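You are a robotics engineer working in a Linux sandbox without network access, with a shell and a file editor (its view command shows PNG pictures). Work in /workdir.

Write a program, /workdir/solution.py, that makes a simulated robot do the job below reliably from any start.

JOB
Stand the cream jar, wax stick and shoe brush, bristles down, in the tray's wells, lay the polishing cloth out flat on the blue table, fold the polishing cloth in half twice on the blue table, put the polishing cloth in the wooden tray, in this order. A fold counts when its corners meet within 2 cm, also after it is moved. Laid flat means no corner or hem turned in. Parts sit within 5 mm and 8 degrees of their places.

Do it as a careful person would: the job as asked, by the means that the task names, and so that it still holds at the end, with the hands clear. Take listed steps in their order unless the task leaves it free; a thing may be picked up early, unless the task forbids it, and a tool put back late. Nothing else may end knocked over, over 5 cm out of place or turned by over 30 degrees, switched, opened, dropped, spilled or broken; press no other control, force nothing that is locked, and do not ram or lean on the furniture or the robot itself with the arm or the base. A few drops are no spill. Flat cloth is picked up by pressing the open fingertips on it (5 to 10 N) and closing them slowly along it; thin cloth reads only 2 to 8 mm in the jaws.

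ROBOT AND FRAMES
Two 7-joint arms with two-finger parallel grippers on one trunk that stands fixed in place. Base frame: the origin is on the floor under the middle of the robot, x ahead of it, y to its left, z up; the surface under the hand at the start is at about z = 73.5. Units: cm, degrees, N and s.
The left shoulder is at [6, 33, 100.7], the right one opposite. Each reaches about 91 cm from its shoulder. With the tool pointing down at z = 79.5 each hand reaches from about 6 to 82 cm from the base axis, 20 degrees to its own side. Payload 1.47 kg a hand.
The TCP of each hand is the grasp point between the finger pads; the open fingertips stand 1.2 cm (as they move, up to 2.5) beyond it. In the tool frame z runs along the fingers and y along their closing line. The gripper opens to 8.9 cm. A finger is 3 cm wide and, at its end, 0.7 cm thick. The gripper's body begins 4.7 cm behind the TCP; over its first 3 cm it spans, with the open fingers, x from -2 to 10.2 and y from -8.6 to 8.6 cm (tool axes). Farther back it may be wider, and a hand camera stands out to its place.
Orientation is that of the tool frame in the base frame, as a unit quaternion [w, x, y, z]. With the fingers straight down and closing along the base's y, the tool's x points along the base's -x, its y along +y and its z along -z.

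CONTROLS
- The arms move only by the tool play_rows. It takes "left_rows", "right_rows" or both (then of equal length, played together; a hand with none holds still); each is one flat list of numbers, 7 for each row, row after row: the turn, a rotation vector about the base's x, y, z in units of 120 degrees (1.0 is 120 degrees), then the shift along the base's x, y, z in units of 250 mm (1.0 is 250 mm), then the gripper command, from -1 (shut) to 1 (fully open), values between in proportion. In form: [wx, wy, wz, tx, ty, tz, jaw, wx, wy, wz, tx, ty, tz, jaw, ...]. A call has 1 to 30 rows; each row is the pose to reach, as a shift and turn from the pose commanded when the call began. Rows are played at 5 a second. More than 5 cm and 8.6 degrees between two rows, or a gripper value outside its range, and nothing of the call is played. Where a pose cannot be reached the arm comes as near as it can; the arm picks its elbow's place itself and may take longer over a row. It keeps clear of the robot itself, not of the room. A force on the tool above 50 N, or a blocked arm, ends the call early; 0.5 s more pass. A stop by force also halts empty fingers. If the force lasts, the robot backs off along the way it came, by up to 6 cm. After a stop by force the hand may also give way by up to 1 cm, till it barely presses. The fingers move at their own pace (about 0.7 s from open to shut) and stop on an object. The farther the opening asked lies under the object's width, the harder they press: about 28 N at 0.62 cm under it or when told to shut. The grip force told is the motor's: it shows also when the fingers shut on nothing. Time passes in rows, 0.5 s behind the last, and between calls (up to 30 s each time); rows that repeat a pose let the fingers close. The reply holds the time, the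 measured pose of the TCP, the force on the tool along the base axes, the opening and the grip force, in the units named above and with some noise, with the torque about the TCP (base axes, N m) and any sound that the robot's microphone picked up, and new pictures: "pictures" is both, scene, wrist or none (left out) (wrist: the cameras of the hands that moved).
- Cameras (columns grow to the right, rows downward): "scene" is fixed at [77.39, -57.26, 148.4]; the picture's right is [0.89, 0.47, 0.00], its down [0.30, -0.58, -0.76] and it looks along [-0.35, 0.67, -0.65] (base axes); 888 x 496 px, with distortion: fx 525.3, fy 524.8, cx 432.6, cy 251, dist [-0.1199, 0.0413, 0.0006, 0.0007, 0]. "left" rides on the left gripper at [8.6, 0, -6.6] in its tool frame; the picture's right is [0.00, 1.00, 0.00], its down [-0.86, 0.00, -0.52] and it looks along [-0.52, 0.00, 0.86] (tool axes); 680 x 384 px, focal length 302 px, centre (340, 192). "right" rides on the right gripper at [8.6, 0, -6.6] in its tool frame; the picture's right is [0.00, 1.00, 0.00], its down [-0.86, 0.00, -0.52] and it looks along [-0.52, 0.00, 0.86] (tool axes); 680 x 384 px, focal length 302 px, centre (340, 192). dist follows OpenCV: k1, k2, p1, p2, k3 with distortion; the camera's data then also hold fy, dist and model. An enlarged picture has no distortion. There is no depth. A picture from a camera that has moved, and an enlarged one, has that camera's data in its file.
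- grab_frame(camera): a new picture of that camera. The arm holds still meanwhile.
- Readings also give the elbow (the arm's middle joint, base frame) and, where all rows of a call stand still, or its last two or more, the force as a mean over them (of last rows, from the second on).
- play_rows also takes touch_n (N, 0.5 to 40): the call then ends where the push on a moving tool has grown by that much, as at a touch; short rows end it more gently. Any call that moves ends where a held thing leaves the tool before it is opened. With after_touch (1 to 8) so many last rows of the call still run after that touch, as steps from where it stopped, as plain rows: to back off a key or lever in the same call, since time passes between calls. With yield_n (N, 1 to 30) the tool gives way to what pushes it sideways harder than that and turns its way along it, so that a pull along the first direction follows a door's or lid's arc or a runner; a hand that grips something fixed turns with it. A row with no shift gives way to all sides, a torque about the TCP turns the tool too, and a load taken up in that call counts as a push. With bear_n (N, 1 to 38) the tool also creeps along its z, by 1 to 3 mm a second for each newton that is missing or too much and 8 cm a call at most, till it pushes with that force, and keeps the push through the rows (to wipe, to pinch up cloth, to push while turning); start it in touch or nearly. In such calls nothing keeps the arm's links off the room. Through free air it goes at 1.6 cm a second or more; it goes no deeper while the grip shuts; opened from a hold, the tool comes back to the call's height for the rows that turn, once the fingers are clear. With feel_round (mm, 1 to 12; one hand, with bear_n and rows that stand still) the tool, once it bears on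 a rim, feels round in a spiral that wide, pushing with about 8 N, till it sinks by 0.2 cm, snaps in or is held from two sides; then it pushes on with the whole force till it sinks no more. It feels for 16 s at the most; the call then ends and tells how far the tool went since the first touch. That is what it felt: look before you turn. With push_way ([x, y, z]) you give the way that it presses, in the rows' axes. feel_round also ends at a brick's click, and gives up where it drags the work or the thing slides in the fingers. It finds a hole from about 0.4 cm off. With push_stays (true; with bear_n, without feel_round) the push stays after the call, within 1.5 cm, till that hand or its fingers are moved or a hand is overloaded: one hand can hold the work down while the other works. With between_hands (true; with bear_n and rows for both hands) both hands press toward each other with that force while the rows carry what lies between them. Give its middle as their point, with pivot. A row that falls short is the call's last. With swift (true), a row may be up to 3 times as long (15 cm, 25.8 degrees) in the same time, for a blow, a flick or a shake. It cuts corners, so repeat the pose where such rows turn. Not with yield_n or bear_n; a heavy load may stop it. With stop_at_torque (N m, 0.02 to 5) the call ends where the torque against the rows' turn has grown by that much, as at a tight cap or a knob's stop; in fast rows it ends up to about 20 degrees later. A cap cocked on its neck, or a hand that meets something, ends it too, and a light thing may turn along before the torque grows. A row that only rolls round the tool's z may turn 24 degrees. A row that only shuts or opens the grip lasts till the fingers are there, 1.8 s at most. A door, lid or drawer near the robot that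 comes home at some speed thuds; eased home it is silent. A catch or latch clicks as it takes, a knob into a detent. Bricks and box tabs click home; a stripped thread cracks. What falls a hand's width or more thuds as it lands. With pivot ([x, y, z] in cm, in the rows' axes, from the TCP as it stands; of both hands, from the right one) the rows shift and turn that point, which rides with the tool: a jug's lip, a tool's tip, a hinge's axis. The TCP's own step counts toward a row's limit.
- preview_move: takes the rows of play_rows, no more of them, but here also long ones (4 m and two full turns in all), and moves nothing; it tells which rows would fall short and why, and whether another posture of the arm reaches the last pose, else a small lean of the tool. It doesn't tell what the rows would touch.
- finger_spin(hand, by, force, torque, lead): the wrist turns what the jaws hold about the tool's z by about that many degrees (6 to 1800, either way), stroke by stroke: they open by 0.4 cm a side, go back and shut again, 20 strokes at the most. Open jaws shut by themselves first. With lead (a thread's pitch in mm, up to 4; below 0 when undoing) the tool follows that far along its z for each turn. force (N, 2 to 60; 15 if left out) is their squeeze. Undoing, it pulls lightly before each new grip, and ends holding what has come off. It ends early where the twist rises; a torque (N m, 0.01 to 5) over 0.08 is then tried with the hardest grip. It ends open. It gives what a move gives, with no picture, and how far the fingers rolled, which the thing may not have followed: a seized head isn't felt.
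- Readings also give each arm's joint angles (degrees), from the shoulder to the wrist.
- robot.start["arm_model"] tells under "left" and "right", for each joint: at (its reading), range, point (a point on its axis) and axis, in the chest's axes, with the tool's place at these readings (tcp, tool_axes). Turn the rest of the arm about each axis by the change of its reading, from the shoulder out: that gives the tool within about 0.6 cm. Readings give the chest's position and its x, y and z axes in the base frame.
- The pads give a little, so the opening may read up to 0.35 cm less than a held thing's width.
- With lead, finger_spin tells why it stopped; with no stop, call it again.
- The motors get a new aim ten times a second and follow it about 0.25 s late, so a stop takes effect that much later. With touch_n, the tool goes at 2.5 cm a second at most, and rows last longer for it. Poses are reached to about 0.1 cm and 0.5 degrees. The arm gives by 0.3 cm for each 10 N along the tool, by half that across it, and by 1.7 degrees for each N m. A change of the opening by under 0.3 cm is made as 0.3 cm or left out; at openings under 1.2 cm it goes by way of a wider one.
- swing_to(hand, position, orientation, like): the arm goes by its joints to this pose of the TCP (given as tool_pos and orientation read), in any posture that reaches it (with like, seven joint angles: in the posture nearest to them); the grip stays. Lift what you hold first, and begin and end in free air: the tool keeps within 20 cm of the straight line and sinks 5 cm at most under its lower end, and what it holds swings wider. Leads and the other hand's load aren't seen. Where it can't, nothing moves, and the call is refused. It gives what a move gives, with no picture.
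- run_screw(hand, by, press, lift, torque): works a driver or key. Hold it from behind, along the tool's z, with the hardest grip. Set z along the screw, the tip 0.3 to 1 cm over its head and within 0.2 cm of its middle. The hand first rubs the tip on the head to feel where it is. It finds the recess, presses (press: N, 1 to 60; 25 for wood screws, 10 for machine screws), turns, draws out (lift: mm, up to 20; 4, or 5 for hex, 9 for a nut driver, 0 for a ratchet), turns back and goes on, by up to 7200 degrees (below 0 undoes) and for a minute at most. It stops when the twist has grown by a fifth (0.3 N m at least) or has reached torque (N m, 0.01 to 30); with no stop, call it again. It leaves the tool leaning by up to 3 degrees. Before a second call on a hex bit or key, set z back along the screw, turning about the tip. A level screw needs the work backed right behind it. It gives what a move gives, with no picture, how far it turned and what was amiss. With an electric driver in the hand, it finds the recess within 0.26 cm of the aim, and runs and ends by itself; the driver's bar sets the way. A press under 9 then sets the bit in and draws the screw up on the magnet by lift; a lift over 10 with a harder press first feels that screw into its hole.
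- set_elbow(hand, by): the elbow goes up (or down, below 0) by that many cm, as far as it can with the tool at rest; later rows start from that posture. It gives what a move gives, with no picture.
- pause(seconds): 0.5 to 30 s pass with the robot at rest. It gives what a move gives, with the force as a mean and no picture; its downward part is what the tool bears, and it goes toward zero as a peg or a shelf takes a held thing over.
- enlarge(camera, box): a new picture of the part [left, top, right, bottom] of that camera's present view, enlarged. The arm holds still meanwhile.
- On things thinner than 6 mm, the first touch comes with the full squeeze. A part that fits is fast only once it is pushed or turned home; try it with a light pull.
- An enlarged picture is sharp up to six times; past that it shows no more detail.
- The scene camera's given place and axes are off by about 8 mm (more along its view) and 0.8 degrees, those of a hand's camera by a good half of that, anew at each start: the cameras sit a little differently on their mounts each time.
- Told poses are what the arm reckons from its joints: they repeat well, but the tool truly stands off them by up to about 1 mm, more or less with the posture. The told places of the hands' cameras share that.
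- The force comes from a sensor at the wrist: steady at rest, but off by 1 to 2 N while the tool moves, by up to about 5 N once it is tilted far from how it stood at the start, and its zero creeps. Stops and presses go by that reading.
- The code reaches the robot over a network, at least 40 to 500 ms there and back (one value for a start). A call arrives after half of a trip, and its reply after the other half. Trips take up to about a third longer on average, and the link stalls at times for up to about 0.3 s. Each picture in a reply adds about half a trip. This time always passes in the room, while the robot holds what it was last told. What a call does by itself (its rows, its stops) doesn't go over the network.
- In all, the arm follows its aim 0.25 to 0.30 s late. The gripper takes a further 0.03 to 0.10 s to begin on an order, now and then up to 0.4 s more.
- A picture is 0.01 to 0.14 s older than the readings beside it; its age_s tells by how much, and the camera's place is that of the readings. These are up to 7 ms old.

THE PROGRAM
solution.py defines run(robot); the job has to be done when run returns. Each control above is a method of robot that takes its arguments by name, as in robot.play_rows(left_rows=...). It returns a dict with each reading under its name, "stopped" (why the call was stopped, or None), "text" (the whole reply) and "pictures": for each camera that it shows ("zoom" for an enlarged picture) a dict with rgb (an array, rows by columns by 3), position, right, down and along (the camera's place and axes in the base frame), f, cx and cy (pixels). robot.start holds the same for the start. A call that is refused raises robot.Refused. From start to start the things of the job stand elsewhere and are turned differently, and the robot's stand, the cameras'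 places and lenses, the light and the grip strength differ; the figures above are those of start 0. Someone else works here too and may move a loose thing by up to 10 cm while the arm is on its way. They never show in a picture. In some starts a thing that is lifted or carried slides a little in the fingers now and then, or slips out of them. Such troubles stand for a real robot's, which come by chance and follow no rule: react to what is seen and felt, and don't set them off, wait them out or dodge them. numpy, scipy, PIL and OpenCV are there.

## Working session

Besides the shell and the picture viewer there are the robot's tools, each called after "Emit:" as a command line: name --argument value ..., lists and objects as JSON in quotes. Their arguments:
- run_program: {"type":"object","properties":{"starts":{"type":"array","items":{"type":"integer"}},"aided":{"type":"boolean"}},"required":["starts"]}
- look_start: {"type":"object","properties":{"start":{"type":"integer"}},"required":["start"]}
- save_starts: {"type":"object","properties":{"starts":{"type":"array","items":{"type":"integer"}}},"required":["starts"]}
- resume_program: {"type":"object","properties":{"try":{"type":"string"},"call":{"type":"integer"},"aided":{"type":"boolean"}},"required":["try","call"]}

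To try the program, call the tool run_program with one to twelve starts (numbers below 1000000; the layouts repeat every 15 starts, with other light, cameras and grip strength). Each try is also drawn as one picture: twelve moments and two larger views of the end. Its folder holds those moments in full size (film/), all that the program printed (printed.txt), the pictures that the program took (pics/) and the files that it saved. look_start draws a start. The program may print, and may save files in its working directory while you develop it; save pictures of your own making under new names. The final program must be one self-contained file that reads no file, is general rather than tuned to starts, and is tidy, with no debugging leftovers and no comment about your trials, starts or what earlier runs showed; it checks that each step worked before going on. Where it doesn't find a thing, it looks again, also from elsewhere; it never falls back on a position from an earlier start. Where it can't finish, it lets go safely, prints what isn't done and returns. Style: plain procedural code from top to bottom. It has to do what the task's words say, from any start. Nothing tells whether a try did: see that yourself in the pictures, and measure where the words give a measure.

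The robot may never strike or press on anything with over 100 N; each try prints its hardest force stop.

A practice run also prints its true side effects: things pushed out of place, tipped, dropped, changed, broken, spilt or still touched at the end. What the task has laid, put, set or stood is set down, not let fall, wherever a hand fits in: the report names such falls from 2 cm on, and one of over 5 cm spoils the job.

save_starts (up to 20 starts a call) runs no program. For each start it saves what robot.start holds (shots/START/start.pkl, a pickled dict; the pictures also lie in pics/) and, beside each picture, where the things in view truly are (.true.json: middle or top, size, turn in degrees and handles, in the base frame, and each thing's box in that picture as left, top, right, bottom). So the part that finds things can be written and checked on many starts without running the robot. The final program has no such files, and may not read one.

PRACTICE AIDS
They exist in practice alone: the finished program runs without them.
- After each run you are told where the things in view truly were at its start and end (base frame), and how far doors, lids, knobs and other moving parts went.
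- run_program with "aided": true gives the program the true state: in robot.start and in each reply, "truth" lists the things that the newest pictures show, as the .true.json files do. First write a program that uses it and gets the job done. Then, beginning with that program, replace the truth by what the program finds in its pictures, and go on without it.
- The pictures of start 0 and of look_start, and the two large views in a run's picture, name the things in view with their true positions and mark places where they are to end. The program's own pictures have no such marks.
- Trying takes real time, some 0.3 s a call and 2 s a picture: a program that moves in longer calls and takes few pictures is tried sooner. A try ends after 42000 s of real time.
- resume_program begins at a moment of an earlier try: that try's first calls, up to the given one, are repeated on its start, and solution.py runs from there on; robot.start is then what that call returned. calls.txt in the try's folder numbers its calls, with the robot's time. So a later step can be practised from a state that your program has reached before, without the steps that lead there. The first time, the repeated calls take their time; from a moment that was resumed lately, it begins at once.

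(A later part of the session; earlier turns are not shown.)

```bash
cd /workdir && cat src/c_items.py
```

```text
# ---------------------------------------------------------------- getting to know the place

def look_down(attempt=0):
    """Pictures of the whole table from above, one from each hand; each attempt looks from elsewhere."""
    x, y, height = [(62.0, 0.0, 42.0), (54.0, 6.0, 42.0), (65.0, 10.0, 34.0), (47.0, -5.0, 42.0)][attempt % 4]
    move({hand: [raised(hand, 18.0), reaching(hand, *view_pose((x, y + SIDE[hand] * 20.0), height))] for hand in HANDS},
         step=4.8, widths=dict.fromkeys(HANDS, FULL_OPEN), settle=2)
    for hand in HANDS:
        S["posture"].setdefault(hand, list(S["now"][hand + "_joint angles"]))
        unwind(hand)
    return [take_picture(hand) for hand in HANDS]


def free_spot(pictures, near, radius):
    """The spot closest to this one with so much bare blue table all round it, or with the most that there is."""
    grid = map_points(*S["table"], 0.5, 0.0)
    blue = np.any([sample(colours(picture)["blue"], project(picture, grid)) > 0.5 for picture in pictures], 0)
    room = 0.5 * ndimage.distance_transform_edt(np.pad(ndimage.median_filter(blue, 3), 1))[1:-1, 1:-1]
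    spots = grid[room >= min(radius, room.max())][:, :2]
    return spots[np.argmin(length(spots - near))]


def lane():
    """The y of the middle of the free table beside the tray."""
    (_, right), (_, left) = S["table"]
    sides = on_tray(rectangle((0, 0), TRAY_SIZE))[:, 1]
    return (right + sides.min()) / 2 if sides.min() - right > left - sides.max() else (left + sides.max()) / 2


def feel_table(spot):
    """Measure the table's height by touching it."""
    travel({"right": pose(at_height(spot, 6.0), 0.0)})
    if touch_down("right", 8.0):
        S["now"] = S["robot"].pause(seconds=0.5)
        S["z"] = tcp("right")[2] - tip_length(FULL_OPEN) - 0.03 * max(force("right")[2], 0.0)
    note('table z', S["z"], force("right"))  #DBG


def survey():
    """Find the table and the tray, and see how the cameras sit on the hands."""
    move({hand: [raised(hand, 30.0), pose(at_height((46.0, SIDE[hand] * 25.0), 33.0), 0.0)] for hand in HANDS},
         step=4.8, settle=0)
    pictures = look_down()
    S["cast"] = {picture["hand"]: measure_cast(picture) for picture in pictures}
    S["table"] = measure_table(pictures)
    if S["table"] is None:
        return False
    feel_table(free_spot(pictures, (45.0, -20.0), 7.0))
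    travel({"right": pose(at_height((S["table"][0][0] + 0.5, -12.0), 14.0), -90.0)})
    over_edge = take_picture("right")
    S["tray"] = search_tray(pictures)
    for hand, views in (("left", [((2, -2), 18.5, -90, 10), ((1, -2), 11.0, 0, 15)]),
                        ("right", [((2, -10), 20.0, 90, 31), ((-2, -7), 11.5, 40, 20)])):
        park(OTHER[hand])
        for offset, height, heading, pitch in views:
            travel({hand: reaching(hand, at_height(S["tray"][:2] + offset, height), heading, pitch * way(heading))})
            pictures.append(take_picture(hand))
    S["tray"], quality = fit_tray(pictures, S["tray"], calibrate=True, reaches=(12, 8, 5, 3, 2, 2))
    S["table"] = measure_table(pictures[:2])
    S["edge"] = edge_near(over_edge, S["table"][0][0], np.arange(-20.0, 5.0, 0.5))
    note('survey', S["tray"], quality, S["mount"], S["table"].ravel(), S["cast"])  #DBG
    return quality > 0.3


def refresh_tray(pictures):
    """Check that the tray is where it was, else find it anew; tells whether it is seen."""
    tray, quality = fit_tray(pictures, S["tray"])
    note('tray', tray, quality)  #DBG
    if quality < 0.6:
        anew = fit_tray(pictures, search_tray(pictures), reaches=(10, 6, 4, 2.5, 2))
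        tray, quality = max((tray, quality), anew, key=lambda fit: fit[1])
        note('tray anew', tray, quality)  #DBG
    if quality >= 0.45:
        S["tray"] = tray
    return quality >= 0.45


# ---------------------------------------------------------------- room among the things

def gap_to(name, frame, points):
    """The distance of each point from a thing; below zero inside it."""
    thing = THINGS[name]
    local = np.abs((points - middle_of(name, frame)) @ frame[1])
    if name == "shoe brush":
        beyond = local - np.array([thing["span"], thing["width"], thing["height"]]) / 2
    else:
        beyond = np.c_[length(local[:, :2]) - thing["width"] / 2, local[:, 2] - thing["height"] / 2]
    return length(np.maximum(beyond, 0)) + np.minimum(beyond.max(1), 0)


def clearance(points, name):
    """The least room that these points have from the tray, the other things and the surroundings."""
    gaps = [gap_to(other, frame, points) for other, frame in S["frames"].items() if other != name]
    floor = points[:, 2] - S["z"] - TRAY_HEIGHT * (over_tray(points, 0.4) & ~over_bay(points, -0.5))
    return min(np.min(gap) for gap in [*gaps, floor + 0.6, -np.max(intrusions(points), 0)])


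def in_cloth(points, pictures):
    """Which points lie before the cloth in all pictures that show them, and so may lie in it."""
    inside, seen = points[:, 2] < S["z"] + 9.0, False
    for picture in pictures:
        pixels = project(picture, points)
        shown = sample(picture["clear"], pixels) > 0.5
        inside = inside & (~shown | (sample(colours(picture)["cloth"], pixels) > 0.3))
        seen = seen | shown
    return inside & seen


# ---------------------------------------------------------------- standing the things in the wells
# A hold is a thing's frame in the axes of the tool that grips it.

def well_frame(name):
    return on_tray(WELLS[name], TRAY_FLOOR), about(UP, S["tray"][2] + 90.0)


def hold_of(frame, hand_pose):
    axes = tool_axes(*hand_pose[1:])
    return (frame[0] - hand_pose[0]) @ axes, axes.T @ frame[1]


def frame_of(hold, hand_pose):
    return in_base(hold[0], hand_pose), tool_axes(*hand_pose[1:]) @ hold[1]


def pose_for(hand, hold, frame, turn=0.0):
    """The hand's pose that brings what it holds to this frame, turned about the vertical."""
    axes = about(UP, turn) @ frame[1] @ hold[1].T
    return pose(frame[0] - axes @ hold[0], *heading_and_lean(axes, outward(hand, frame[0])))


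def squared(name, hold):
    """The hold once the closing fingers have turned and centred the thing between them."""
    axes = hold[1]
    up = unit(axes[:, 2] * [1, 0, 1])
    long = np.cross([0, 1, 0], up)
    long = long * np.sign(long @ axes[:, 0]) if name == "shoe brush" else long
    axes = np.c_[long, np.cross(up, long), up]
    grip = placed(UP * THINGS[name]["grip"], hold) * [1, 0, 1]
    return grip - up * THINGS[name]["grip"], axes


def is_tipped(frame):
    return tilt_of(frame) > 15


def girth(name, frame):
    """The thing's size between the fingers; a tipped one is gripped along the axis that it has tipped about."""
    return THINGS[name]["span" if is_tipped(frame) else "width"]


def grasp_pose(name, frame, heading, pitch, roll):
    """The pose at which the fingertips grip the thing, a standing one high enough to stay above the tray's rim."""
    if is_tipped(frame) or name == "shoe brush":
        heading = nearest_turn(angle_of(frame[1][:, 0]) + 90.0 * is_tipped(frame), heading, 180.0)
    lean = pitch * way(heading) + roll * way(heading + 90)
    axes, grip, lowest = tool_axes(heading, lean), placed(UP * THINGS[name]["grip"], frame), frame[0][2] + 2.25
    if is_tipped(frame):
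        grip = middle_of(name, frame)
        lowest = max(S["z"] + ground(grip) + 0.2, grip[2] - 1.3)
    depth = (grip[2] - lowest - 1.5 * abs(axes[2, 0])) / -axes[2, 2]
    return pose(grip + (depth - tip_length(girth(name, frame))) * axes[:, 2], heading, lean)


def strain(hand, hand_pose):
    """A cost for poses near the end of the arm's reach or of the wrist's roll."""
    spare = min(spare_reach(hand, hand_pose), spare_reach(hand, shifted(hand_pose, 5 * UP)))
    if spare < 0.4:
        return np.inf
    return max(0.0, 2.5 - spare) + max(0.0, abs(hand_pose[1] - outward(hand, hand_pose[0])) - 100) / 25


def best_turn(hand, name, hold, goal):
    """The turn of the thing at its goal that suits the hand best, with its cost."""
    options, width = [], min(THINGS[name]["span" if abs(hold[1][1, 0]) > 0.7 else "width"] + 1.4, FULL_OPEN)
    for turn in range(0, 360, 180 if name == "shoe brush" and over_tray(goal[0]) else 30):
        hand_pose = pose_for(hand, hold, goal, turn)
        room = clearance(hand_points(hand_pose, width), name)
        options.append((strain(hand, hand_pose) + (np.inf if room < 0.3 else 6 * max(0.0, 0.8 - room))
                        + 0.5 * abs(way(hand_pose[1] - S["tray"][2])[0]), turn))
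    return min(options)


def table_pose(hand, name, hold):
    """The cost and the pose of setting the thing down on the free spot: upright if it can be, else on its side."""
    options = []
    for tilt in (0.0, 90.0, -90.0):
        goal = tipped(name, at_height(S["spot"], THINGS[name]["width" if tilt else "height"] / 2), 0.0, tilt)
        cost, turn = best_turn(hand, name, hold, goal)
        options.append((cost + abs(tilt) / 4, pose_for(hand, hold, goal, turn)))
    return min(options, key=lambda option: option[0])


def plan_grasp(name, frame, pictures):
    """The best hand, grasp and opening for the thing, and whether it can go straight to its well so; or None."""
    best, lying, along = (np.inf, None), is_tipped(frame), angle_of(frame[1][:, 0])
    headings = along + np.arange(90 * lying, 360, 180 if lying or name == "shoe brush" else 15)
    leans = product(range(-35, 56, 5), [0]) if lying else product(range(-30, 31, 10), range(-20, 21, 4))
    for hand, (pitch, roll), heading in product(HANDS, sorted(leans, key=length), headings):
        heading = nearest_turn(heading, outward(hand, frame[0]))
        hand_pose = grasp_pose(name, frame, heading, pitch, roll)
        cost, hold = strain(hand, hand_pose) + (pitch / 18) ** 2 + abs(roll) / 2, hold_of(frame, hand_pose)
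        if cost >= best[0]:
            continue
        direct = np.inf if lying or abs(roll) > 4 else best_turn(hand, name, squared(name, hold), well_frame(name))[0]
        detour = np.inf if direct < 8 else 8 + table_pose(hand, name, hold)[0]
        for extra in (2.4, 1.4):
            width = min(girth(name, frame) + extra, FULL_OPEN)
            fingers, body = (np.vstack([in_base(points, shifted(hand_pose, lift * UP)) for lift in lifts])
                             for points, lifts in ((finger_points(width), (0, 2)), (body_points(width), (0,))))
            room = min(clearance(fingers, name), clearance(body, name) - 0.3)
            total = (cost + min(direct, detour) + 2.4 - extra + (np.inf if room < 0.2 else 4 * max(0.0, 0.8 - room))
                     + 0.5 * max(np.max(intrusions(body + 8 * UP)), 0.0)
                     + 30 * in_cloth(fingers, pictures).mean() + 10 * in_cloth(body, pictures).mean())
            if total < best[0]:
                best = (total, (hand, (heading, pitch, roll), width, direct <= detour))
    note('plan', name, best)  #DBG
    return best[1]


def look_closely(hand, name, frame):
    """The thing's frame as the hand's camera now sees it, or None; also the picture."""
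    picture = take_picture(hand)
    seen, _ = fit_resting(name, [picture], frame)
    quality = agreement(name, picture, seen, colourless=0.65)
    note('close', name, middle_of(name, seen), angle_of(seen[1][:, 0]), quality, tr(name, 'centre'), tr(name, 'yaw'))  #DBG
    if quality < 0.6:
        seen = search_thing(name, [picture], least=0.6) or (seen if quality > 0.36 else None)
    if seen is None:
        S["misses"].append(frame[0])
    elif name == "cream jar" and tilt_of(seen) > 75:
        seen = ended_as_seen(name, picture, seen)
    return seen, picture


def close_in(name, frame, pictures):
    """Bring a hand close over the thing, following it if it has moved.

    Gives the hand, the thing's frame, the grasp and whether that suits the well; or None.
    """
    for _ in range(3):
        plan, planned = plan_grasp(name, frame, pictures), frame
        if plan is None:
            S["misses"].append(frame[0])
            return None
        hand, grasp, width, direct = plan
        park(OTHER[hand])
        for above in (4.0, -1.0):
            over = shifted(grasp_pose(name, frame, *grasp), (THINGS[name]["height"] + above + 2 * is_tipped(frame)) * UP)
            if above > 0:
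                travel({hand: reaching(hand, *over, spare=0.3)}, {hand: width})
            else:
                go(hand, over, step=2.0, settle=2)
            frame, picture = look_closely(hand, name, frame)
            if frame is None:
                return None
            if length(frame[0] - planned[0]) > 1.5:
                pictures = [*pictures, picture]
                break
        else:
            return hand, frame, grasp, direct
    return None


def grip_thing(hand, name, frame, grasp):
    """Lower the hand and shut it on the thing; gives the hold, or None."""
    target = grasp_pose(name, frame, *grasp)
    go(hand, shifted(target, (tcp(hand)[2] - target[0][2] - 0.5) * UP), target, step=0.5, touch_n=6.0)
    if tcp(hand)[2] > target[0][2] + 0.5:
        return None
    set_jaws({hand: girth(name, frame) - 1.0}, rows=5, wait=3)
    note('gripped', opening(hand), S["now"][hand + "_grip_force"], force(hand))  #DBG
    if not holds(hand):
        return None
    if is_tipped(frame) or abs(grasp[2]) > 4:
        return hold_of(frame, pose_now(hand))
    gripped = frame_of(squared(name, hold_of(frame, pose_now(hand))), pose_now(hand))
    seen, quality = fit_thing(name, [take_picture(hand)], gripped, np.append(way(target[1]), 0.0), slack=0.4)
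    note('hold', seen[0] - gripped[0], quality, middle_of(name, seen), tr(name, 'centre'), tr(name, 'tilt'))  #DBG
    return hold_of(seen if quality > 0.45 else gripped, pose_now(hand))


def holds(hand):
    """Whether the jaws, told to shut to a centimetre under the thing's width, stand at that width."""
    return 0.5 < opening(hand) - S["width"][hand] < 1.35


def carry(hand, name, hold, target, pictures):
    """Lift the thing just over what is in its way and bring the hand to the target; tells whether it came along."""
    body = placed(np.vstack(THINGS[name]["parts"]), hold)
    ends = [pose_now(hand), target]
    lows = [in_base(body, end)[:, 2].min() - S["z"] for end in ends]
    for height in np.arange(TRAY_HEIGHT + 1.2, 11.0):
        over = [reaching(hand, *shifted(end, max(0.0, height - low) * UP), spare=0.3) for end, low in zip(ends, lows)]
        swept = np.vstack([in_base(body, [a + (b - a) * share for a, b in zip(*over)]) for share in np.linspace(0, 1, 20)])
        if clearance(swept, name) > 1.0 and not in_cloth(swept[::3] - UP, pictures).any():
            break
    note('carry at', height)  #DBG
    return not (go(hand, over[0], step=1.5, settle=0) or not holds(hand)
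                or go(hand, over[1], target, step=2.5, settle=2) or not holds(hand))


def lower_into(hand, target, depth):
    """Lower the thing from this depth over the target, feeling round for the well; tells whether it is in."""
    for offset in [np.zeros(2), *circle((0, 0), 0.25, 6)]:
        aim = shifted(target, np.append(offset, 0.0))
        go(hand, shifted(aim, depth * UP), step=1.0)
        go(hand, shifted(aim, -0.3 * UP), step=0.25, touch_n=3.0)
        note('lower', offset, tcp(hand)[2] - target[0][2], force(hand), S["now"][hand + "_torque"], opening(hand))  #DBG
        if tcp(hand)[2] - target[0][2] < 1.0:
            return True
        go(hand, shifted(pose_now(hand), 0.5 * UP), step=1.0, settle=0)
    return False


def put_in_well(hand, name, hold, pictures):
    """Carry the held thing to its well, see where that now is and lower it in; tells whether it went in."""
    rim = TRAY_HEIGHT - TRAY_FLOOR
    for _ in range(3):
        _, turn = best_turn(hand, name, hold, well_frame(name))
        target = pose_for(hand, hold, well_frame(name), turn)
        if not carry(hand, name, hold, shifted(target, (rim + 1.5) * UP), pictures):
            return False
        picture = take_picture(hand)
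        picture["clear"] &= ~hull_mask(picture, placed(np.vstack(THINGS[name]["parts"]), frame_of(hold, pose_now(hand))), 10)
        refresh_tray([picture])
        aim = pose_for(hand, hold, well_frame(name), turn)
        if length(aim[0] - target[0]) < 1.5:
            return lower_into(hand, aim, rim + 0.5)
    return False


def put_on_table(hand, name, hold, pictures):
    """Set the held thing down where it can be taken with a better grasp."""
    if carry(hand, name, hold, shifted(table_pose(hand, name, hold)[1], 2.0 * UP), pictures):
        touch_down(hand, 2.6)


def let_go(hand):
    set_jaws({hand: min(max(opening(hand), S["width"][hand] + 1.0) + 1.4, FULL_OPEN)}, rows=3)
    go(hand, raised(hand, 13.0), step=1.5)


def stands_in_well(name, picture, felt):
    """Whether the picture shows the thing in its well; it has to be plainer if the thing was not felt to go in."""
    frame, quality = fit_resting(name, [picture], well_frame(name), [0.4], hidden=TRAY_HEIGHT - TRAY_FLOOR)
    note('in well', name, frame[0] - well_frame(name)[0], quality, tr(name, 'centre'), tr(name, 'tilt'))  #DBG
    return quality > (0.3 if felt or name == "wax stick" else 0.57) and length(frame[0] - well_frame(name)[0]) < 0.5


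def stand_in_well(name):
    """Find the thing, carry it to its well and check that it stands there."""
    for attempt in range(10):
        pictures = look_down(attempt)
        refresh_tray(pictures)
        frames = {other: well_frame(other) if other in S["stood"] else search_thing(other, pictures) for other in THINGS}
        S["frames"] = {other: frame for other, frame in frames.items() if frame is not None}
        S["spot"] = free_spot(pictures, (52.0, lane() + 10.0), 7.0)
        near = frames[name] and close_in(name, frames[name], pictures)
        if not near:
            continue
        hand, frame, grasp, direct = near
        S["touched"].add(name)
        hold = grip_thing(hand, name, frame, grasp)
        felt = hold and direct and put_in_well(hand, name, hold, pictures) and holds(hand)
        if hold and holds(hand) and not felt:
            put_on_table(hand, name, hold, pictures)
        over_well = length((tcp(hand) - well_frame(name)[0])[:2]) < 3.0
        let_go(hand)
        if over_well and stands_in_well(name, take_picture(hand), felt):
            return True
    return False
```

```bash
cd /workdir && cat src/d_cloth.py src/e_spread.py
```

```text
# ---------------------------------------------------------------- seeing the cloth

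def tray_mask(picture):
    corners = rectangle((0, 0), np.array(TRAY_SIZE) + 1.0)
    return hull_mask(picture, np.vstack([on_tray(corners, 0.0), on_tray(corners, 6.5)]))


def cloth_outline(pictures, height=0.2):
    """The outline of the cloth on the table, anticlockwise, with a point every 0.2 cm; or None."""
    grid = map_points(S["table"][0] - 4, S["table"][1] + 4, 0.1, height)
    inside, seen = True, False
    for picture in pictures:
        pixels = project(picture, grid)
        shown = sample(picture["clear"], pixels) > 0.99
        plain = over_table(grid, -1.5) & (sample(tray_mask(picture), pixels) < 0.01)
        yellow = sample(colours(picture)["cloth"], pixels) + over_bay(grid, -0.8) * sample(picture["glaring"], pixels)
        cloth = np.where(plain, sample(picture["not blue"], pixels), yellow)
        inside = inside & (~shown | (cloth > 0.5))
        seen = seen | shown
    mask = cv2.morphologyEx((inside & seen).astype(np.uint8), cv2.MORPH_OPEN, np.ones((3, 3), np.uint8))
    mask = cv2.morphologyEx(mask, cv2.MORPH_CLOSE, cv2.getStructuringElement(cv2.MORPH_ELLIPSE, (13, 13)))
    contours = cv2.findContours(mask, cv2.RETR_EXTERNAL, cv2.CHAIN_APPROX_NONE)[0]
    contour = max(contours, key=cv2.contourArea, default=None)
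    if contour is None or cv2.contourArea(contour) < 3000:
        return None
    points = ndimage.gaussian_filter1d(grid[contour[:, 0, 1], contour[:, 0, 0], :2], 1.5, axis=0, mode="wrap")
    points = points if area(points) > 0 else points[::-1]
    run = np.append(0, np.cumsum(length(np.roll(points, -1, 0) - points)))
    return np.stack([np.interp(np.arange(0, run[-1], 0.2), run[:-1], own, period=run[-1]) for own in points.T], 1)


def cross(a, b):
    return a[..., 0] * b[..., 1] - a[..., 1] * b[..., 0]


def area(polygon):
    return cross(polygon, np.roll(polygon, -1, 0)).sum() / 2


def straight_run(points):
    """How far these outline points go on nearly straight, in cm."""
    for count in range(10, min(len(points), 170), 3):
        aside = cross(points[3:count] - points[3], unit(points[count] - points[3]))
        if np.abs(aside).max() > 0.15 + 0.008 * count:
            break
    return 0.2 * count


def outline_corners(line):
    """The outline's jutting points, each with its tip, the ways of its two legs and how like a corner it is."""
    before, after = unit(np.roll(line, 10, 0) - line), unit(np.roll(line, -10, 0) - line)
    bend = 180 - np.degrees(np.arctan2(cross(after, before), (after * before).sum(1))) % 360
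    corners = []
    for index in np.flatnonzero((bend == ndimage.maximum_filter1d(bend, 17, mode="wrap")) & (bend > 30)):
        ahead = np.roll(line, -index, 0)
        sides = ahead, np.roll(ahead[::-1], 1, 0)
        legs = [unit(side[12:18].mean(0) - side[3:9].mean(0)) for side in sides]
        angle = np.degrees(np.arctan2(cross(*legs), legs[0] @ legs[1])) % 360
        starts = [side[3:9].mean(0) for side in sides]
        tip = starts[0] + legs[0] * cross(starts[1] - starts[0], legs[1]) / max(cross(*legs), 0.2)
        runs = [straight_run(side) for side in sides]
        likeness = (np.exp(-((angle - 88) / 22) ** 2) * np.exp(-(length(tip - line[index]) / 0.7) ** 2)
                    * np.prod(np.clip(np.array(runs) / 8, 0, 1) ** 0.5))
        corners.append({"index": index, "tip": tip if length(tip - line[index]) < 1 else line[index], "legs": legs,
                        "angle": angle, "runs": runs, "likeness": likeness})
    return corners


def box_of(line):
    """The corners of the least rectangle round an outline, anticlockwise."""
    corners = cv2.boxPoints(cv2.minAreaRect(line.astype(np.float32))).astype(float)
    return corners if area(corners) > 0 else corners[::-1]


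def square_of(line):
    """The four points where the sides of a squarish outline would meet."""
    tips = []
    for corner in box_of(line):
        ahead = np.roll(line, -np.argmin(length(line - corner)), 0)
        (a, u), (b, v) = [(side[12:27].mean(0), unit(side[35:50].mean(0) - side[12:27].mean(0)))
                          for side in (ahead, ahead[::-1])]
        tips.append(a + u * cross(b - a, v) / max(cross(u, v), 0.2))
    return np.array(tips)


def is_flat(line, slack):
    """Whether this is the outline of the whole cloth with nothing turned in, give or take the slack."""
    if area(line) < (CLOTH_SIZE - 1.1 - slack / 2) ** 2:
        return False
    tips = square_of(line)
    sides, apart = length(tips - np.roll(tips, 1, 0)), cdist(outline(tips, 0.2)[0], line)
    note('flat?', slack, area(line), sides, apart.min(0).max(), apart.min(1).max(), cdist(tips, line).min(1))  #DBG
    return sides.min() > CLOTH_SIZE - 1.8 - slack and max(apart.min(0).max(), apart.min(1).max()) < 0.85 + slack


def stuck_corner(line):
    """The place where the cloth, otherwise flat, has the very tip of a corner tucked in; or None."""
    gaps = cdist(square_of(line), line) if is_flat(line, 1.0) else np.zeros((1, 1))
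    worst = gaps[gaps.min(1).argmax()]
    return line[worst.argmin()] if worst.min() > 0.75 else None


# ---------------------------------------------------------------- handling the cloth

EMPTY, ONE_LAYER, TWO_LAYERS, NEARLY_SHUT, WEDGED = 0.1, 0.17, 0.37, 0.7, 0.9


def look_at_cloth(middle=None):
    """Pictures from both hands, looking down on the free part of the table."""
    middle = np.array([57.0, lane()] if middle is None else middle)
    views = {hand: reaching(hand, *view_pose(middle + [-5.0, SIDE[hand] * 13.0], 40.0)) for hand in HANDS}
    move({hand: [raised(hand, 12.0), views[hand]] for hand in HANDS}, step=4.8,
         widths=dict.fromkeys(HANDS, FULL_OPEN), settle=2)
    for hand in HANDS:
        unwind(hand)
    pictures = [take_picture(hand) for hand in HANDS]
    note('LOOK', cloth_truth()); S['pictures'] = pictures  #DBG
    return pictures


def see_cloth(middle=None):
    """The cloth's outline on the table or in the tray, or None."""
    pictures = look_at_cloth(middle)
    line = cloth_outline(pictures)
    if line is None or over_tray(line, 2.0).any():
        pictures = look_at_cloth(S["tray"][:2] + [5.0, -3.0]) if line is None or over_bay(line.mean(0), 4.0) else pictures
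        refresh_tray(pictures)
        line = cloth_outline(pictures, 1.0 if line is None or over_bay(line.mean(0)) else 0.2)
    return line
def cloth_truth():  #DBG
    t = tr('polishing cloth')  #DBG
    return (t['own_corners'], t['lies_open'], t['top_z']) if t else None  #DBG
def snap(tag):  #DBG
    S['truth'] = S['robot'].grab_frame(camera='scene').get('truth', []); note('snap', tag, cloth_truth(), *[(tcp(h), opening(h)) for h in HANDS])  #DBG
def dump(tag, **k):  #DBG
    pickle.dump({'S': {k: v for k, v in S.items() if k not in ('robot', 'now', 'pictures')}, **{a: [{x: y for x, y in p.items() if x in ('hand', 'width', 'rgb', 'f', 'centre', 'told_place', 'told_axes')} for p in b] if a == 'pictures' else b for a, b in k.items()}}, open('d%03d_%s.pkl' % (S['calls'], tag), 'wb'))  #DBG


def has_moved(line, picture):
    """Whether this picture shows bare table where the cloth's rim should be."""
    rim = line + unit(np.roll(line, -5, 0) - np.roll(line, 5, 0))[:, ::-1] * [-0.8, 0.8]
    pixels = project(picture, np.c_[rim, np.full(len(rim), S["z"] + 0.2)])
    bare = sample(colours(picture)["blue"], pixels).sum() / max(sample(picture["clear"], pixels).sum(), 30)
    note('bare', bare)  #DBG
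    return bare > 0.2


def pinch_pose(spot, heading, pitch=0.0, width=PINCH_WIDTH):
    """The pose at which the fingertips rest on the table at this spot."""
    lean = pitch * way(heading)
    axes = tool_axes(heading, lean)
    return pose(at_height(spot, 0.0) - tip_length(width) * axes[:, 2] + 1.2 * np.sign(pitch) * axes[:, 0], heading, lean)


def pinch_options(line, corner):
    """For each hand the poses that pinch the cloth near an outline's corner, each with its cost."""
    cell, options = 0.1, {hand: [] for hand in HANDS}
    mask = cv2.fillPoly(np.zeros((200, 200), np.uint8), [np.int32(np.round((line - corner["tip"]) / cell)) + 100], 1)
    depth = cell * ndimage.distance_transform_edt(mask)
    offsets = np.mgrid[-6.4:6.5:0.2, -6.4:6.5:0.2].reshape(2, -1).T
    offsets = offsets[over_table(corner["tip"] + offsets, -2.5)]
    for heading in angle_of(corner["legs"][0]) + np.arange(0, 360, 15):
        tips = rectangle((0, 0), (1.8, PINCH_WIDTH + 1.2)) @ about(UP, heading)[:2, :2].T
        fitting = offsets[sample(depth, (offsets[:, None] + tips) / cell + 100).min(1) >= 0.6]
        for hand in HANDS if len(fitting) else ():
            offset, own = fitting[np.argmin(length(fitting))], nearest_turn(heading, outward(hand, corner["tip"]))
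            for pitch in sorted(range(-25, 26, 5), key=abs):
                hand_pose = pinch_pose(corner["tip"] + offset, own, pitch)
                cost = strain(hand, hand_pose) + abs(pitch) / 8 + length(offset) / 2
                if cost < np.inf and clearance(hand_points(hand_pose), None) > 0.4:
                    options[hand].append((cost, hand_pose))
                    break
    return options


def rub(pushes, widths):
    """Open or shut the fingertips slowly, pressed down so far; a hand that slides keeps one of them at rest."""
    rows = {}
    for hand, push in pushes.items():
        start, slide, (_, y, z) = opening(hand), S["pinched"][hand][1], axes_now(hand).T
        rows[hand] = [[0, 0, 0, *(slide * (w - start) / 2 * y - (tip_length(w) - tip_length(start)) * z - push * UP) / 25,
                       jaw_command(w)] for w in [widths[0], *widths, widths[-1], widths[-1]]]
    S["width"].update(dict.fromkeys(pushes, widths[-1]))
    play(rows)


def hover_over(hand, grasp):
    return reaching(hand, *shifted(grasp, 7.0 * UP), spare=0.3)


def hover(grasps, line, width):
    """Bring the open hands over these grasps; tells whether the cloth is still where it was seen."""
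    travel({hand: hover_over(hand, own) for hand, own in grasps.items()}, dict.fromkeys(grasps, width), height=10.0)
    return not has_moved(line, take_picture(next(iter(grasps))))


def come_down(grasps):
    """Lower the hands to these grasps, each till its fingertips touch."""
    move({hand: [shifted(own, 1.4 * UP)] for hand, own in grasps.items()}, step=0.5, settle=0, touch_n=6.0)
    for hand, own in grasps.items():
        go(hand, shifted(own, -0.5 * UP), step=0.25, settle=0, touch_n=3.0)
    note('touched', *[(tcp(h) - grasps[h][0], force(h)[2]) for h in grasps])  #DBG


def pinch(grasps, push, slides):
    """Press the open fingertips on the cloth, close them and lift a little."""
    S["width"].update(dict.fromkeys(grasps, PINCH_WIDTH))
    come_down(grasps)
    S["pinched"].update({hand: (PINCH_WIDTH, slide) for hand, slide in zip(grasps, slides)})
    rub(dict.fromkeys(grasps, push), np.linspace(PINCH_WIDTH, NEARLY_SHUT, 7))
    set_jaws(dict.fromkeys(grasps, 0.0), wait=1)
    note('closed', *[(opening(h), S['now'][h + '_grip_force'], force(h)[2]) for h in grasps])  #DBG
    move({hand: [shifted(pose_now(hand), 1.5 * UP)] for hand in grasps}, step=0.75, settle=2)
    note('lifted', *[(h, opening(h), S['now'][h + '_grip_force']) for h in grasps])  #DBG


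def pinch_rim(grasps, line):
    """Pinch the cloth near its rim, with the inner fingers at rest; gives the hands that then hold it."""
    holding = []
    for attempt in range(3):
        inward = {hand: unit(line.mean(0) - own[0][:2]) for hand, own in grasps.items() if hand not in holding}
        pinch({hand: shifted(grasps[hand], 0.5 * attempt * np.append(own, 0.0)) for hand, own in inward.items()},
              0.42, [np.clip(1.5 * own @ way(grasps[hand][1] + 90), -1, 1) for hand, own in inward.items()])
        holding = [hand for hand in grasps if opening(hand) >= ONE_LAYER]
        if len(holding) == len(grasps):
            break
        release([hand for hand in grasps if hand not in holding])
    return holding


def release(hands):
    """Set the pinched cloth down and rub the pinched ridge flat with the opening fingertips."""
    for hand in hands:
        touch_down(hand, tcp(hand)[2] - S["z"] - tip_length(0.0) + 0.2, push=2.5, step=0.25)
    rub(dict.fromkeys(hands, 0.12), [0.0, *np.linspace(1.0, min(S["pinched"][hands[0]][0] + 1.0, FULL_OPEN), 8)])
    move({hand: [raised(hand, 8.0)] for hand in hands}, step=2.0, settle=0)


def tip_pose(hand, xy, height, heading, lean=(0.0, 0.0)):
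    """The pose with the shut fingertips at this place, leaning outward if need be."""
    tip = at_height(xy, height)
    _, _, lean = reaching(hand, tip - tip_length(0.0) * tool_axes(heading, lean)[:, 2], heading, lean, spare=0.8)
    return pose(tip - tip_length(0.0) * tool_axes(heading, lean)[:, 2], heading, lean)


# ---------------------------------------------------------------- laying the cloth out
# A lay is a list of stations: how far the fingertips are beyond the table's near edge, how far each hand is
# to its own side of where it would be in the lane, and how high.

LAY_BY_ONE = [(12.0, -6.0, 39.0), (4.0, -11.0, 39.0), (6.0, -10.0, 34.0), (23.0, 2.0, 14.0), (37.0, 12.0, 1.5)]
LAY_OVER_EDGE = [(10.0, 0.0, 33.0), (-5.0, 0.0, 33.0), (-5.0, 0.0, 15.0), (6.0, 0.0, 9.0), (24.0, 0.0, 4.0),
                 (32.0, 0.0, 1.2)]
LAY_TOWARD = [(38.0, 0.0, 33.0), (42.0, 0.0, 31.0), (42.0, 0.0, 27.5), (27.0, 0.0, 18.5), (11.0, 0.0, 3.3),
              (5.5, 0.0, 1.2)]
HALF_OPEN = 470.0


def along_lane(stations, gap, headings):
    """The hands' paths through these stations, side by side at this gap."""
    return {hand: [tip_pose(hand, (S["table"][0][0] + x, lane() + SIDE[hand] * (gap / 2 + aside)), height, heading)
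                   for x, aside, height in stations] for hand, heading in headings.items()}


def side_by_side(grasps):
    """The gap between these grasps, and their headings once the hands have turned to stand side by side."""
    if len(grasps) == 1:
        return 0.0, {hand: float(np.clip(own[1], -60, 60)) for hand, own in grasps.items()}
    between = (grasps["left"][0] - grasps["right"][0])[:2]
    return length(between), {hand: own[1] + nearest_turn(90.0 - angle_of(between), 0.0) for hand, own in grasps.items()}


def lifted_off(grasps):
    by = [min(0.0, 60.0 - np.mean([own[0][0] for own in grasps.values()])) / 2, 0.0, 14.0]
    return {hand: reaching(hand, *shifted(own, by)) for hand, own in grasps.items()}


def hang_and_lay(hands, stations):
    """Lift the pinched cloth till it hangs free, draw it taut and lay it out through these stations."""
    grasps = {hand: pose_now(hand) for hand in hands}
    gap, headings = side_by_side(grasps)
    stopped = (move({hand: [own] for hand, own in lifted_off(grasps).items()}, step=3.0, settle=0)
               or move(along_lane(stations[:1], gap, headings), step=3.0))
    if len(hands) == 2 and not stopped:
        move(along_lane(stations[:1], 34.0, headings), step=0.25, settle=0, touch_n=2.0)
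        gap = side_by_side({hand: pose_now(hand) for hand in hands})[0] - 0.5
        note('taut', gap, opening('left'), opening('right'))  #DBG
    if stopped or move(along_lane(stations, gap, headings), step=2.5):
        put_cloth_down(hands)
    else:
        release(hands)


def put_cloth_down(hands):
    """After a carry has failed, lay the cloth down with a hand that still holds it."""
    holding = [hand for hand in hands if opening(hand) > EMPTY]
    note('put down', hands, holding)  #DBG
    if len(hands) == 2 and holding:
        set_jaws({OTHER[holding[0]]: PINCH_WIDTH})
        park(OTHER[holding[0]])
        hang_and_lay(holding[:1], LAY_BY_ONE)
    elif holding:
        release(holding)


def pinch_places(line):
    """The outline's most promising corners, and the ends of the straight edges that run from the best of them."""
    places = sorted(outline_corners(line), key=lambda corner: -corner["likeness"] + corner["angle"] / 500)[:7]
    for corner, k in product(places[:3], (0, 1)):
        index = (corner["index"] + (1 - 2 * k) * int(corner["runs"][k] / 0.2 - 10)) % len(line)
        if corner["runs"][k] > 15 and min(length(line[index] - place["tip"]) for place in places) > 3:
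            places.append({"tip": line[index], "legs": [corner["legs"][k]] * 2, "runs": [0.0, 0.0],
                           "angle": 180.0, "likeness": 0.0})
    for place in places:
        place["trust"] = 0.3 if any(length(place["tip"] - spot) < 8 for spot in S["doubtful"]) else 1.0
        place["odds"] = place["trust"] * place["likeness"]
        place["worth"] = 5 * place["odds"] + place["trust"] * np.clip((150 - place["angle"]) / 40, 0, 1.5)
        place["options"] = pinch_options(line, place)
    return places


def runs_to(corner, place):
    """Whether the outline runs straight from this corner to this place."""
    between = place["tip"] - corner["tip"]
    return any(leg @ unit(between) > 0.93 and run > 0.8 * length(between) - 1
               for leg, run in zip(corner["legs"], corner["runs"]))


def pinch_choices(line, crosswise, flip):
    """Ways to pinch and lay the cloth, or only those that flip it over, by how much they promise to open it.

    A pair of places that lies along the lane, so that the cloth gets turned, is worth so much more.
    """
    places = pinch_places(line)
    choices = [(place["worth"] - cost - 7, {hand: own}, LAY_BY_ONE) for place, hand in product(places, HANDS)
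               for cost, own in sorted(place["options"][hand], key=lambda option: option[0])[:1]]
    for a, b in product(places, places):
        between = a["tip"] - b["tip"]
        span, turn = length(between), nearest_turn(90.0 - angle_of(between), 0.0)
        beyond = cross(line.mean(0) - b["tip"], between) > 0
        if span < 13 or abs(turn) > 110 or max(a["trust"], b["trust"]) < 1 or flip and not beyond:
            continue
        side = 27.3 < span < 31.5 and max(a["angle"], b["angle"]) < 135 and (runs_to(a, b) or runs_to(b, a))
        stations = LAY_TOWARD if beyond and not flip and (side or area(line) > HALF_OPEN) else LAY_OVER_EDGE
        worth = (a["worth"] + b["worth"] + 6 * (a["odds"] * runs_to(a, b) + b["odds"] * runs_to(b, a)) * min(1.0, span / 27)
                 + 7 * side + (0.5 + 3 * side) * (not beyond) - max(0.0, span - 31) - abs(turn) / 90
                 + crosswise * abs(between[0]) / span)
        options = [sorted(((cost + (0.3 + 4 * side) * abs(way(own[1] + turn)[1]) + max(0.0, abs(own[1] + turn) - 100) / 5, own)
                           for cost, own in place["options"][hand]), key=lambda option: option[0])[:8]
                   for hand, place in zip(HANDS, (a, b))]
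        pairs = sorted(((worth - left_cost - right_cost, {"left": left, "right": right}, stations)
                        for (left_cost, left), (right_cost, right) in product(*options)), key=lambda pair: -pair[0])
        apart = (pair for pair in pairs if cdist(*map(hand_points, pair[1].values())).min() > 2.5)
        choices += islice(apart, 2)
    note('choices', *[(round(float(c[0]), 1), [(o[0][:2].round(), round(o[1])) for o in c[1].values()], c[2][0][0]) for c in sorted(choices, key=lambda choice: -choice[0])[:1]])  #DBG
    return [choice[1:] for choice in sorted(choices, key=lambda choice: -choice[0])]


def can_lay(grasps, stations):
    """Whether the arms can reach these grasps and lay the cloth from them, with the idle one out of the way."""
    lifted, laying = lifted_off(grasps), along_lane(stations, *side_by_side(grasps))
    paths = {hand: [*approach(hand, hover_over(hand, own), 10.0), own, lifted[hand], *laying[hand]]
             for hand, own in grasps.items()}
    park(*[hand for hand in HANDS if hand not in grasps])
    return reachable({hand: [kept_clear(own, PINCH_WIDTH) for own in poses] for hand, poses in paths.items()})


def lay_anew(line, crosswise, flip=False):
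    """Pinch the cloth where it promises most and lay it out; tells whether it was turned meanwhile."""
    choice = next((own for own in pinch_choices(line, crosswise, flip)[:15] if can_lay(*own)), None)
    if choice is None:
        return False
    grasps, stations = choice
    dump('spread', pictures=S['pictures'], line=line, grasps=grasps, truth=cloth_truth())  #DBG
    if not hover(grasps, line, PINCH_WIDTH):
        return False
    holding = pinch_rim(grasps, line)
    note('LAY', stations[0], holding)  #DBG
    if len(holding) == 1:
        park(OTHER[holding[0]])
    if holding:
        hang_and_lay(holding, stations if len(holding) == 2 else LAY_BY_ONE)
    S["doubtful"] = [tcp(hand)[:2] for hand in holding or grasps]
    return len(holding) < 2 or abs(unit(grasps["left"][0] - grasps["right"][0])[0]) > 0.7


def wipe_corner(line, corner):
    """Hold the cloth down with one open hand and stroke this corner outward with the other."""
    out, width = unit(corner - line.mean(0)), 2.0
    for hand, turn in product(sorted(HANDS, key=lambda own: -SIDE[own] * out[1]), (0.0, 180.0)):
        heading = nearest_turn(angle_of(out) + 90.0, SIDE[hand] * 60.0, 180.0) - SIDE[hand] * turn
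        presses = {hand: pinch_pose(corner - 4.0 * out, heading, width=width),
                   OTHER[hand]: pinch_pose(corner - 19.0 * out, -SIDE[hand] * 60.0, width=width)}
        stroke = shifted(presses[hand], np.append(9.0 * out, 0.0))
        if clearance(hand_points(stroke), None) > 0.3 and reachable(
                {own: [*approach(own, hover_over(own, press), 10.0), press, stroke if own == hand else press]
                 for own, press in presses.items()}):
            break
    else:
        return
    if hover(presses, line, width):
        come_down(presses)
        set_jaws({OTHER[hand]: width}, wait=8, bear_n=24.0, push_stays=True)
        start = shifted(pose_now(hand), -0.4 * UP)
        go(hand, start, shifted(start, np.append(9.0 * out, 0.0)), step=0.3, touch_n=20.0)
        note('wiped', force(hand), force(OTHER[hand])); snap('w')  #DBG
        move({own: [raised(own, 8.0)] for own in HANDS}, step=1.0, widths=dict.fromkeys(HANDS, PINCH_WIDTH))
        S["doubtful"] = [corner]


def spread_cloth():
    """Hang and lay the cloth till it lies flat; gives its outline, or None."""
    S["doubtful"], unturned, nearly, wipes, wiped = [], 0, 0, 0, False
    for attempt in range(30):
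        line = see_cloth(None if attempt else (66.0, lane()))
        if line is None:
            continue
        stuck = stuck_corner(line) if wipes < 3 else None
        if stuck is not None and wiped:
            S["doubtful"], wiped = [stuck], False
            lay_anew(line, 0.0, flip=True)
        elif stuck is not None:
            dump('wipe', pictures=S['pictures'], line=line, truth=cloth_truth())  #DBG
            wipe_corner(line, stuck)
            wipes, wiped = wipes + 1, True
        elif is_flat(line, 0.15 * max(0, nearly + wipes - 2)):
            dump('flat', pictures=S['pictures'], line=line, truth=cloth_truth())  #DBG
            return line
        else:
            nearly += is_flat(line, 1.0)
            turned = lay_anew(line, 3.0 * unturned)
            unturned = 0 if turned or area(line) < HALF_OPEN else unturned + 1
    return None
```

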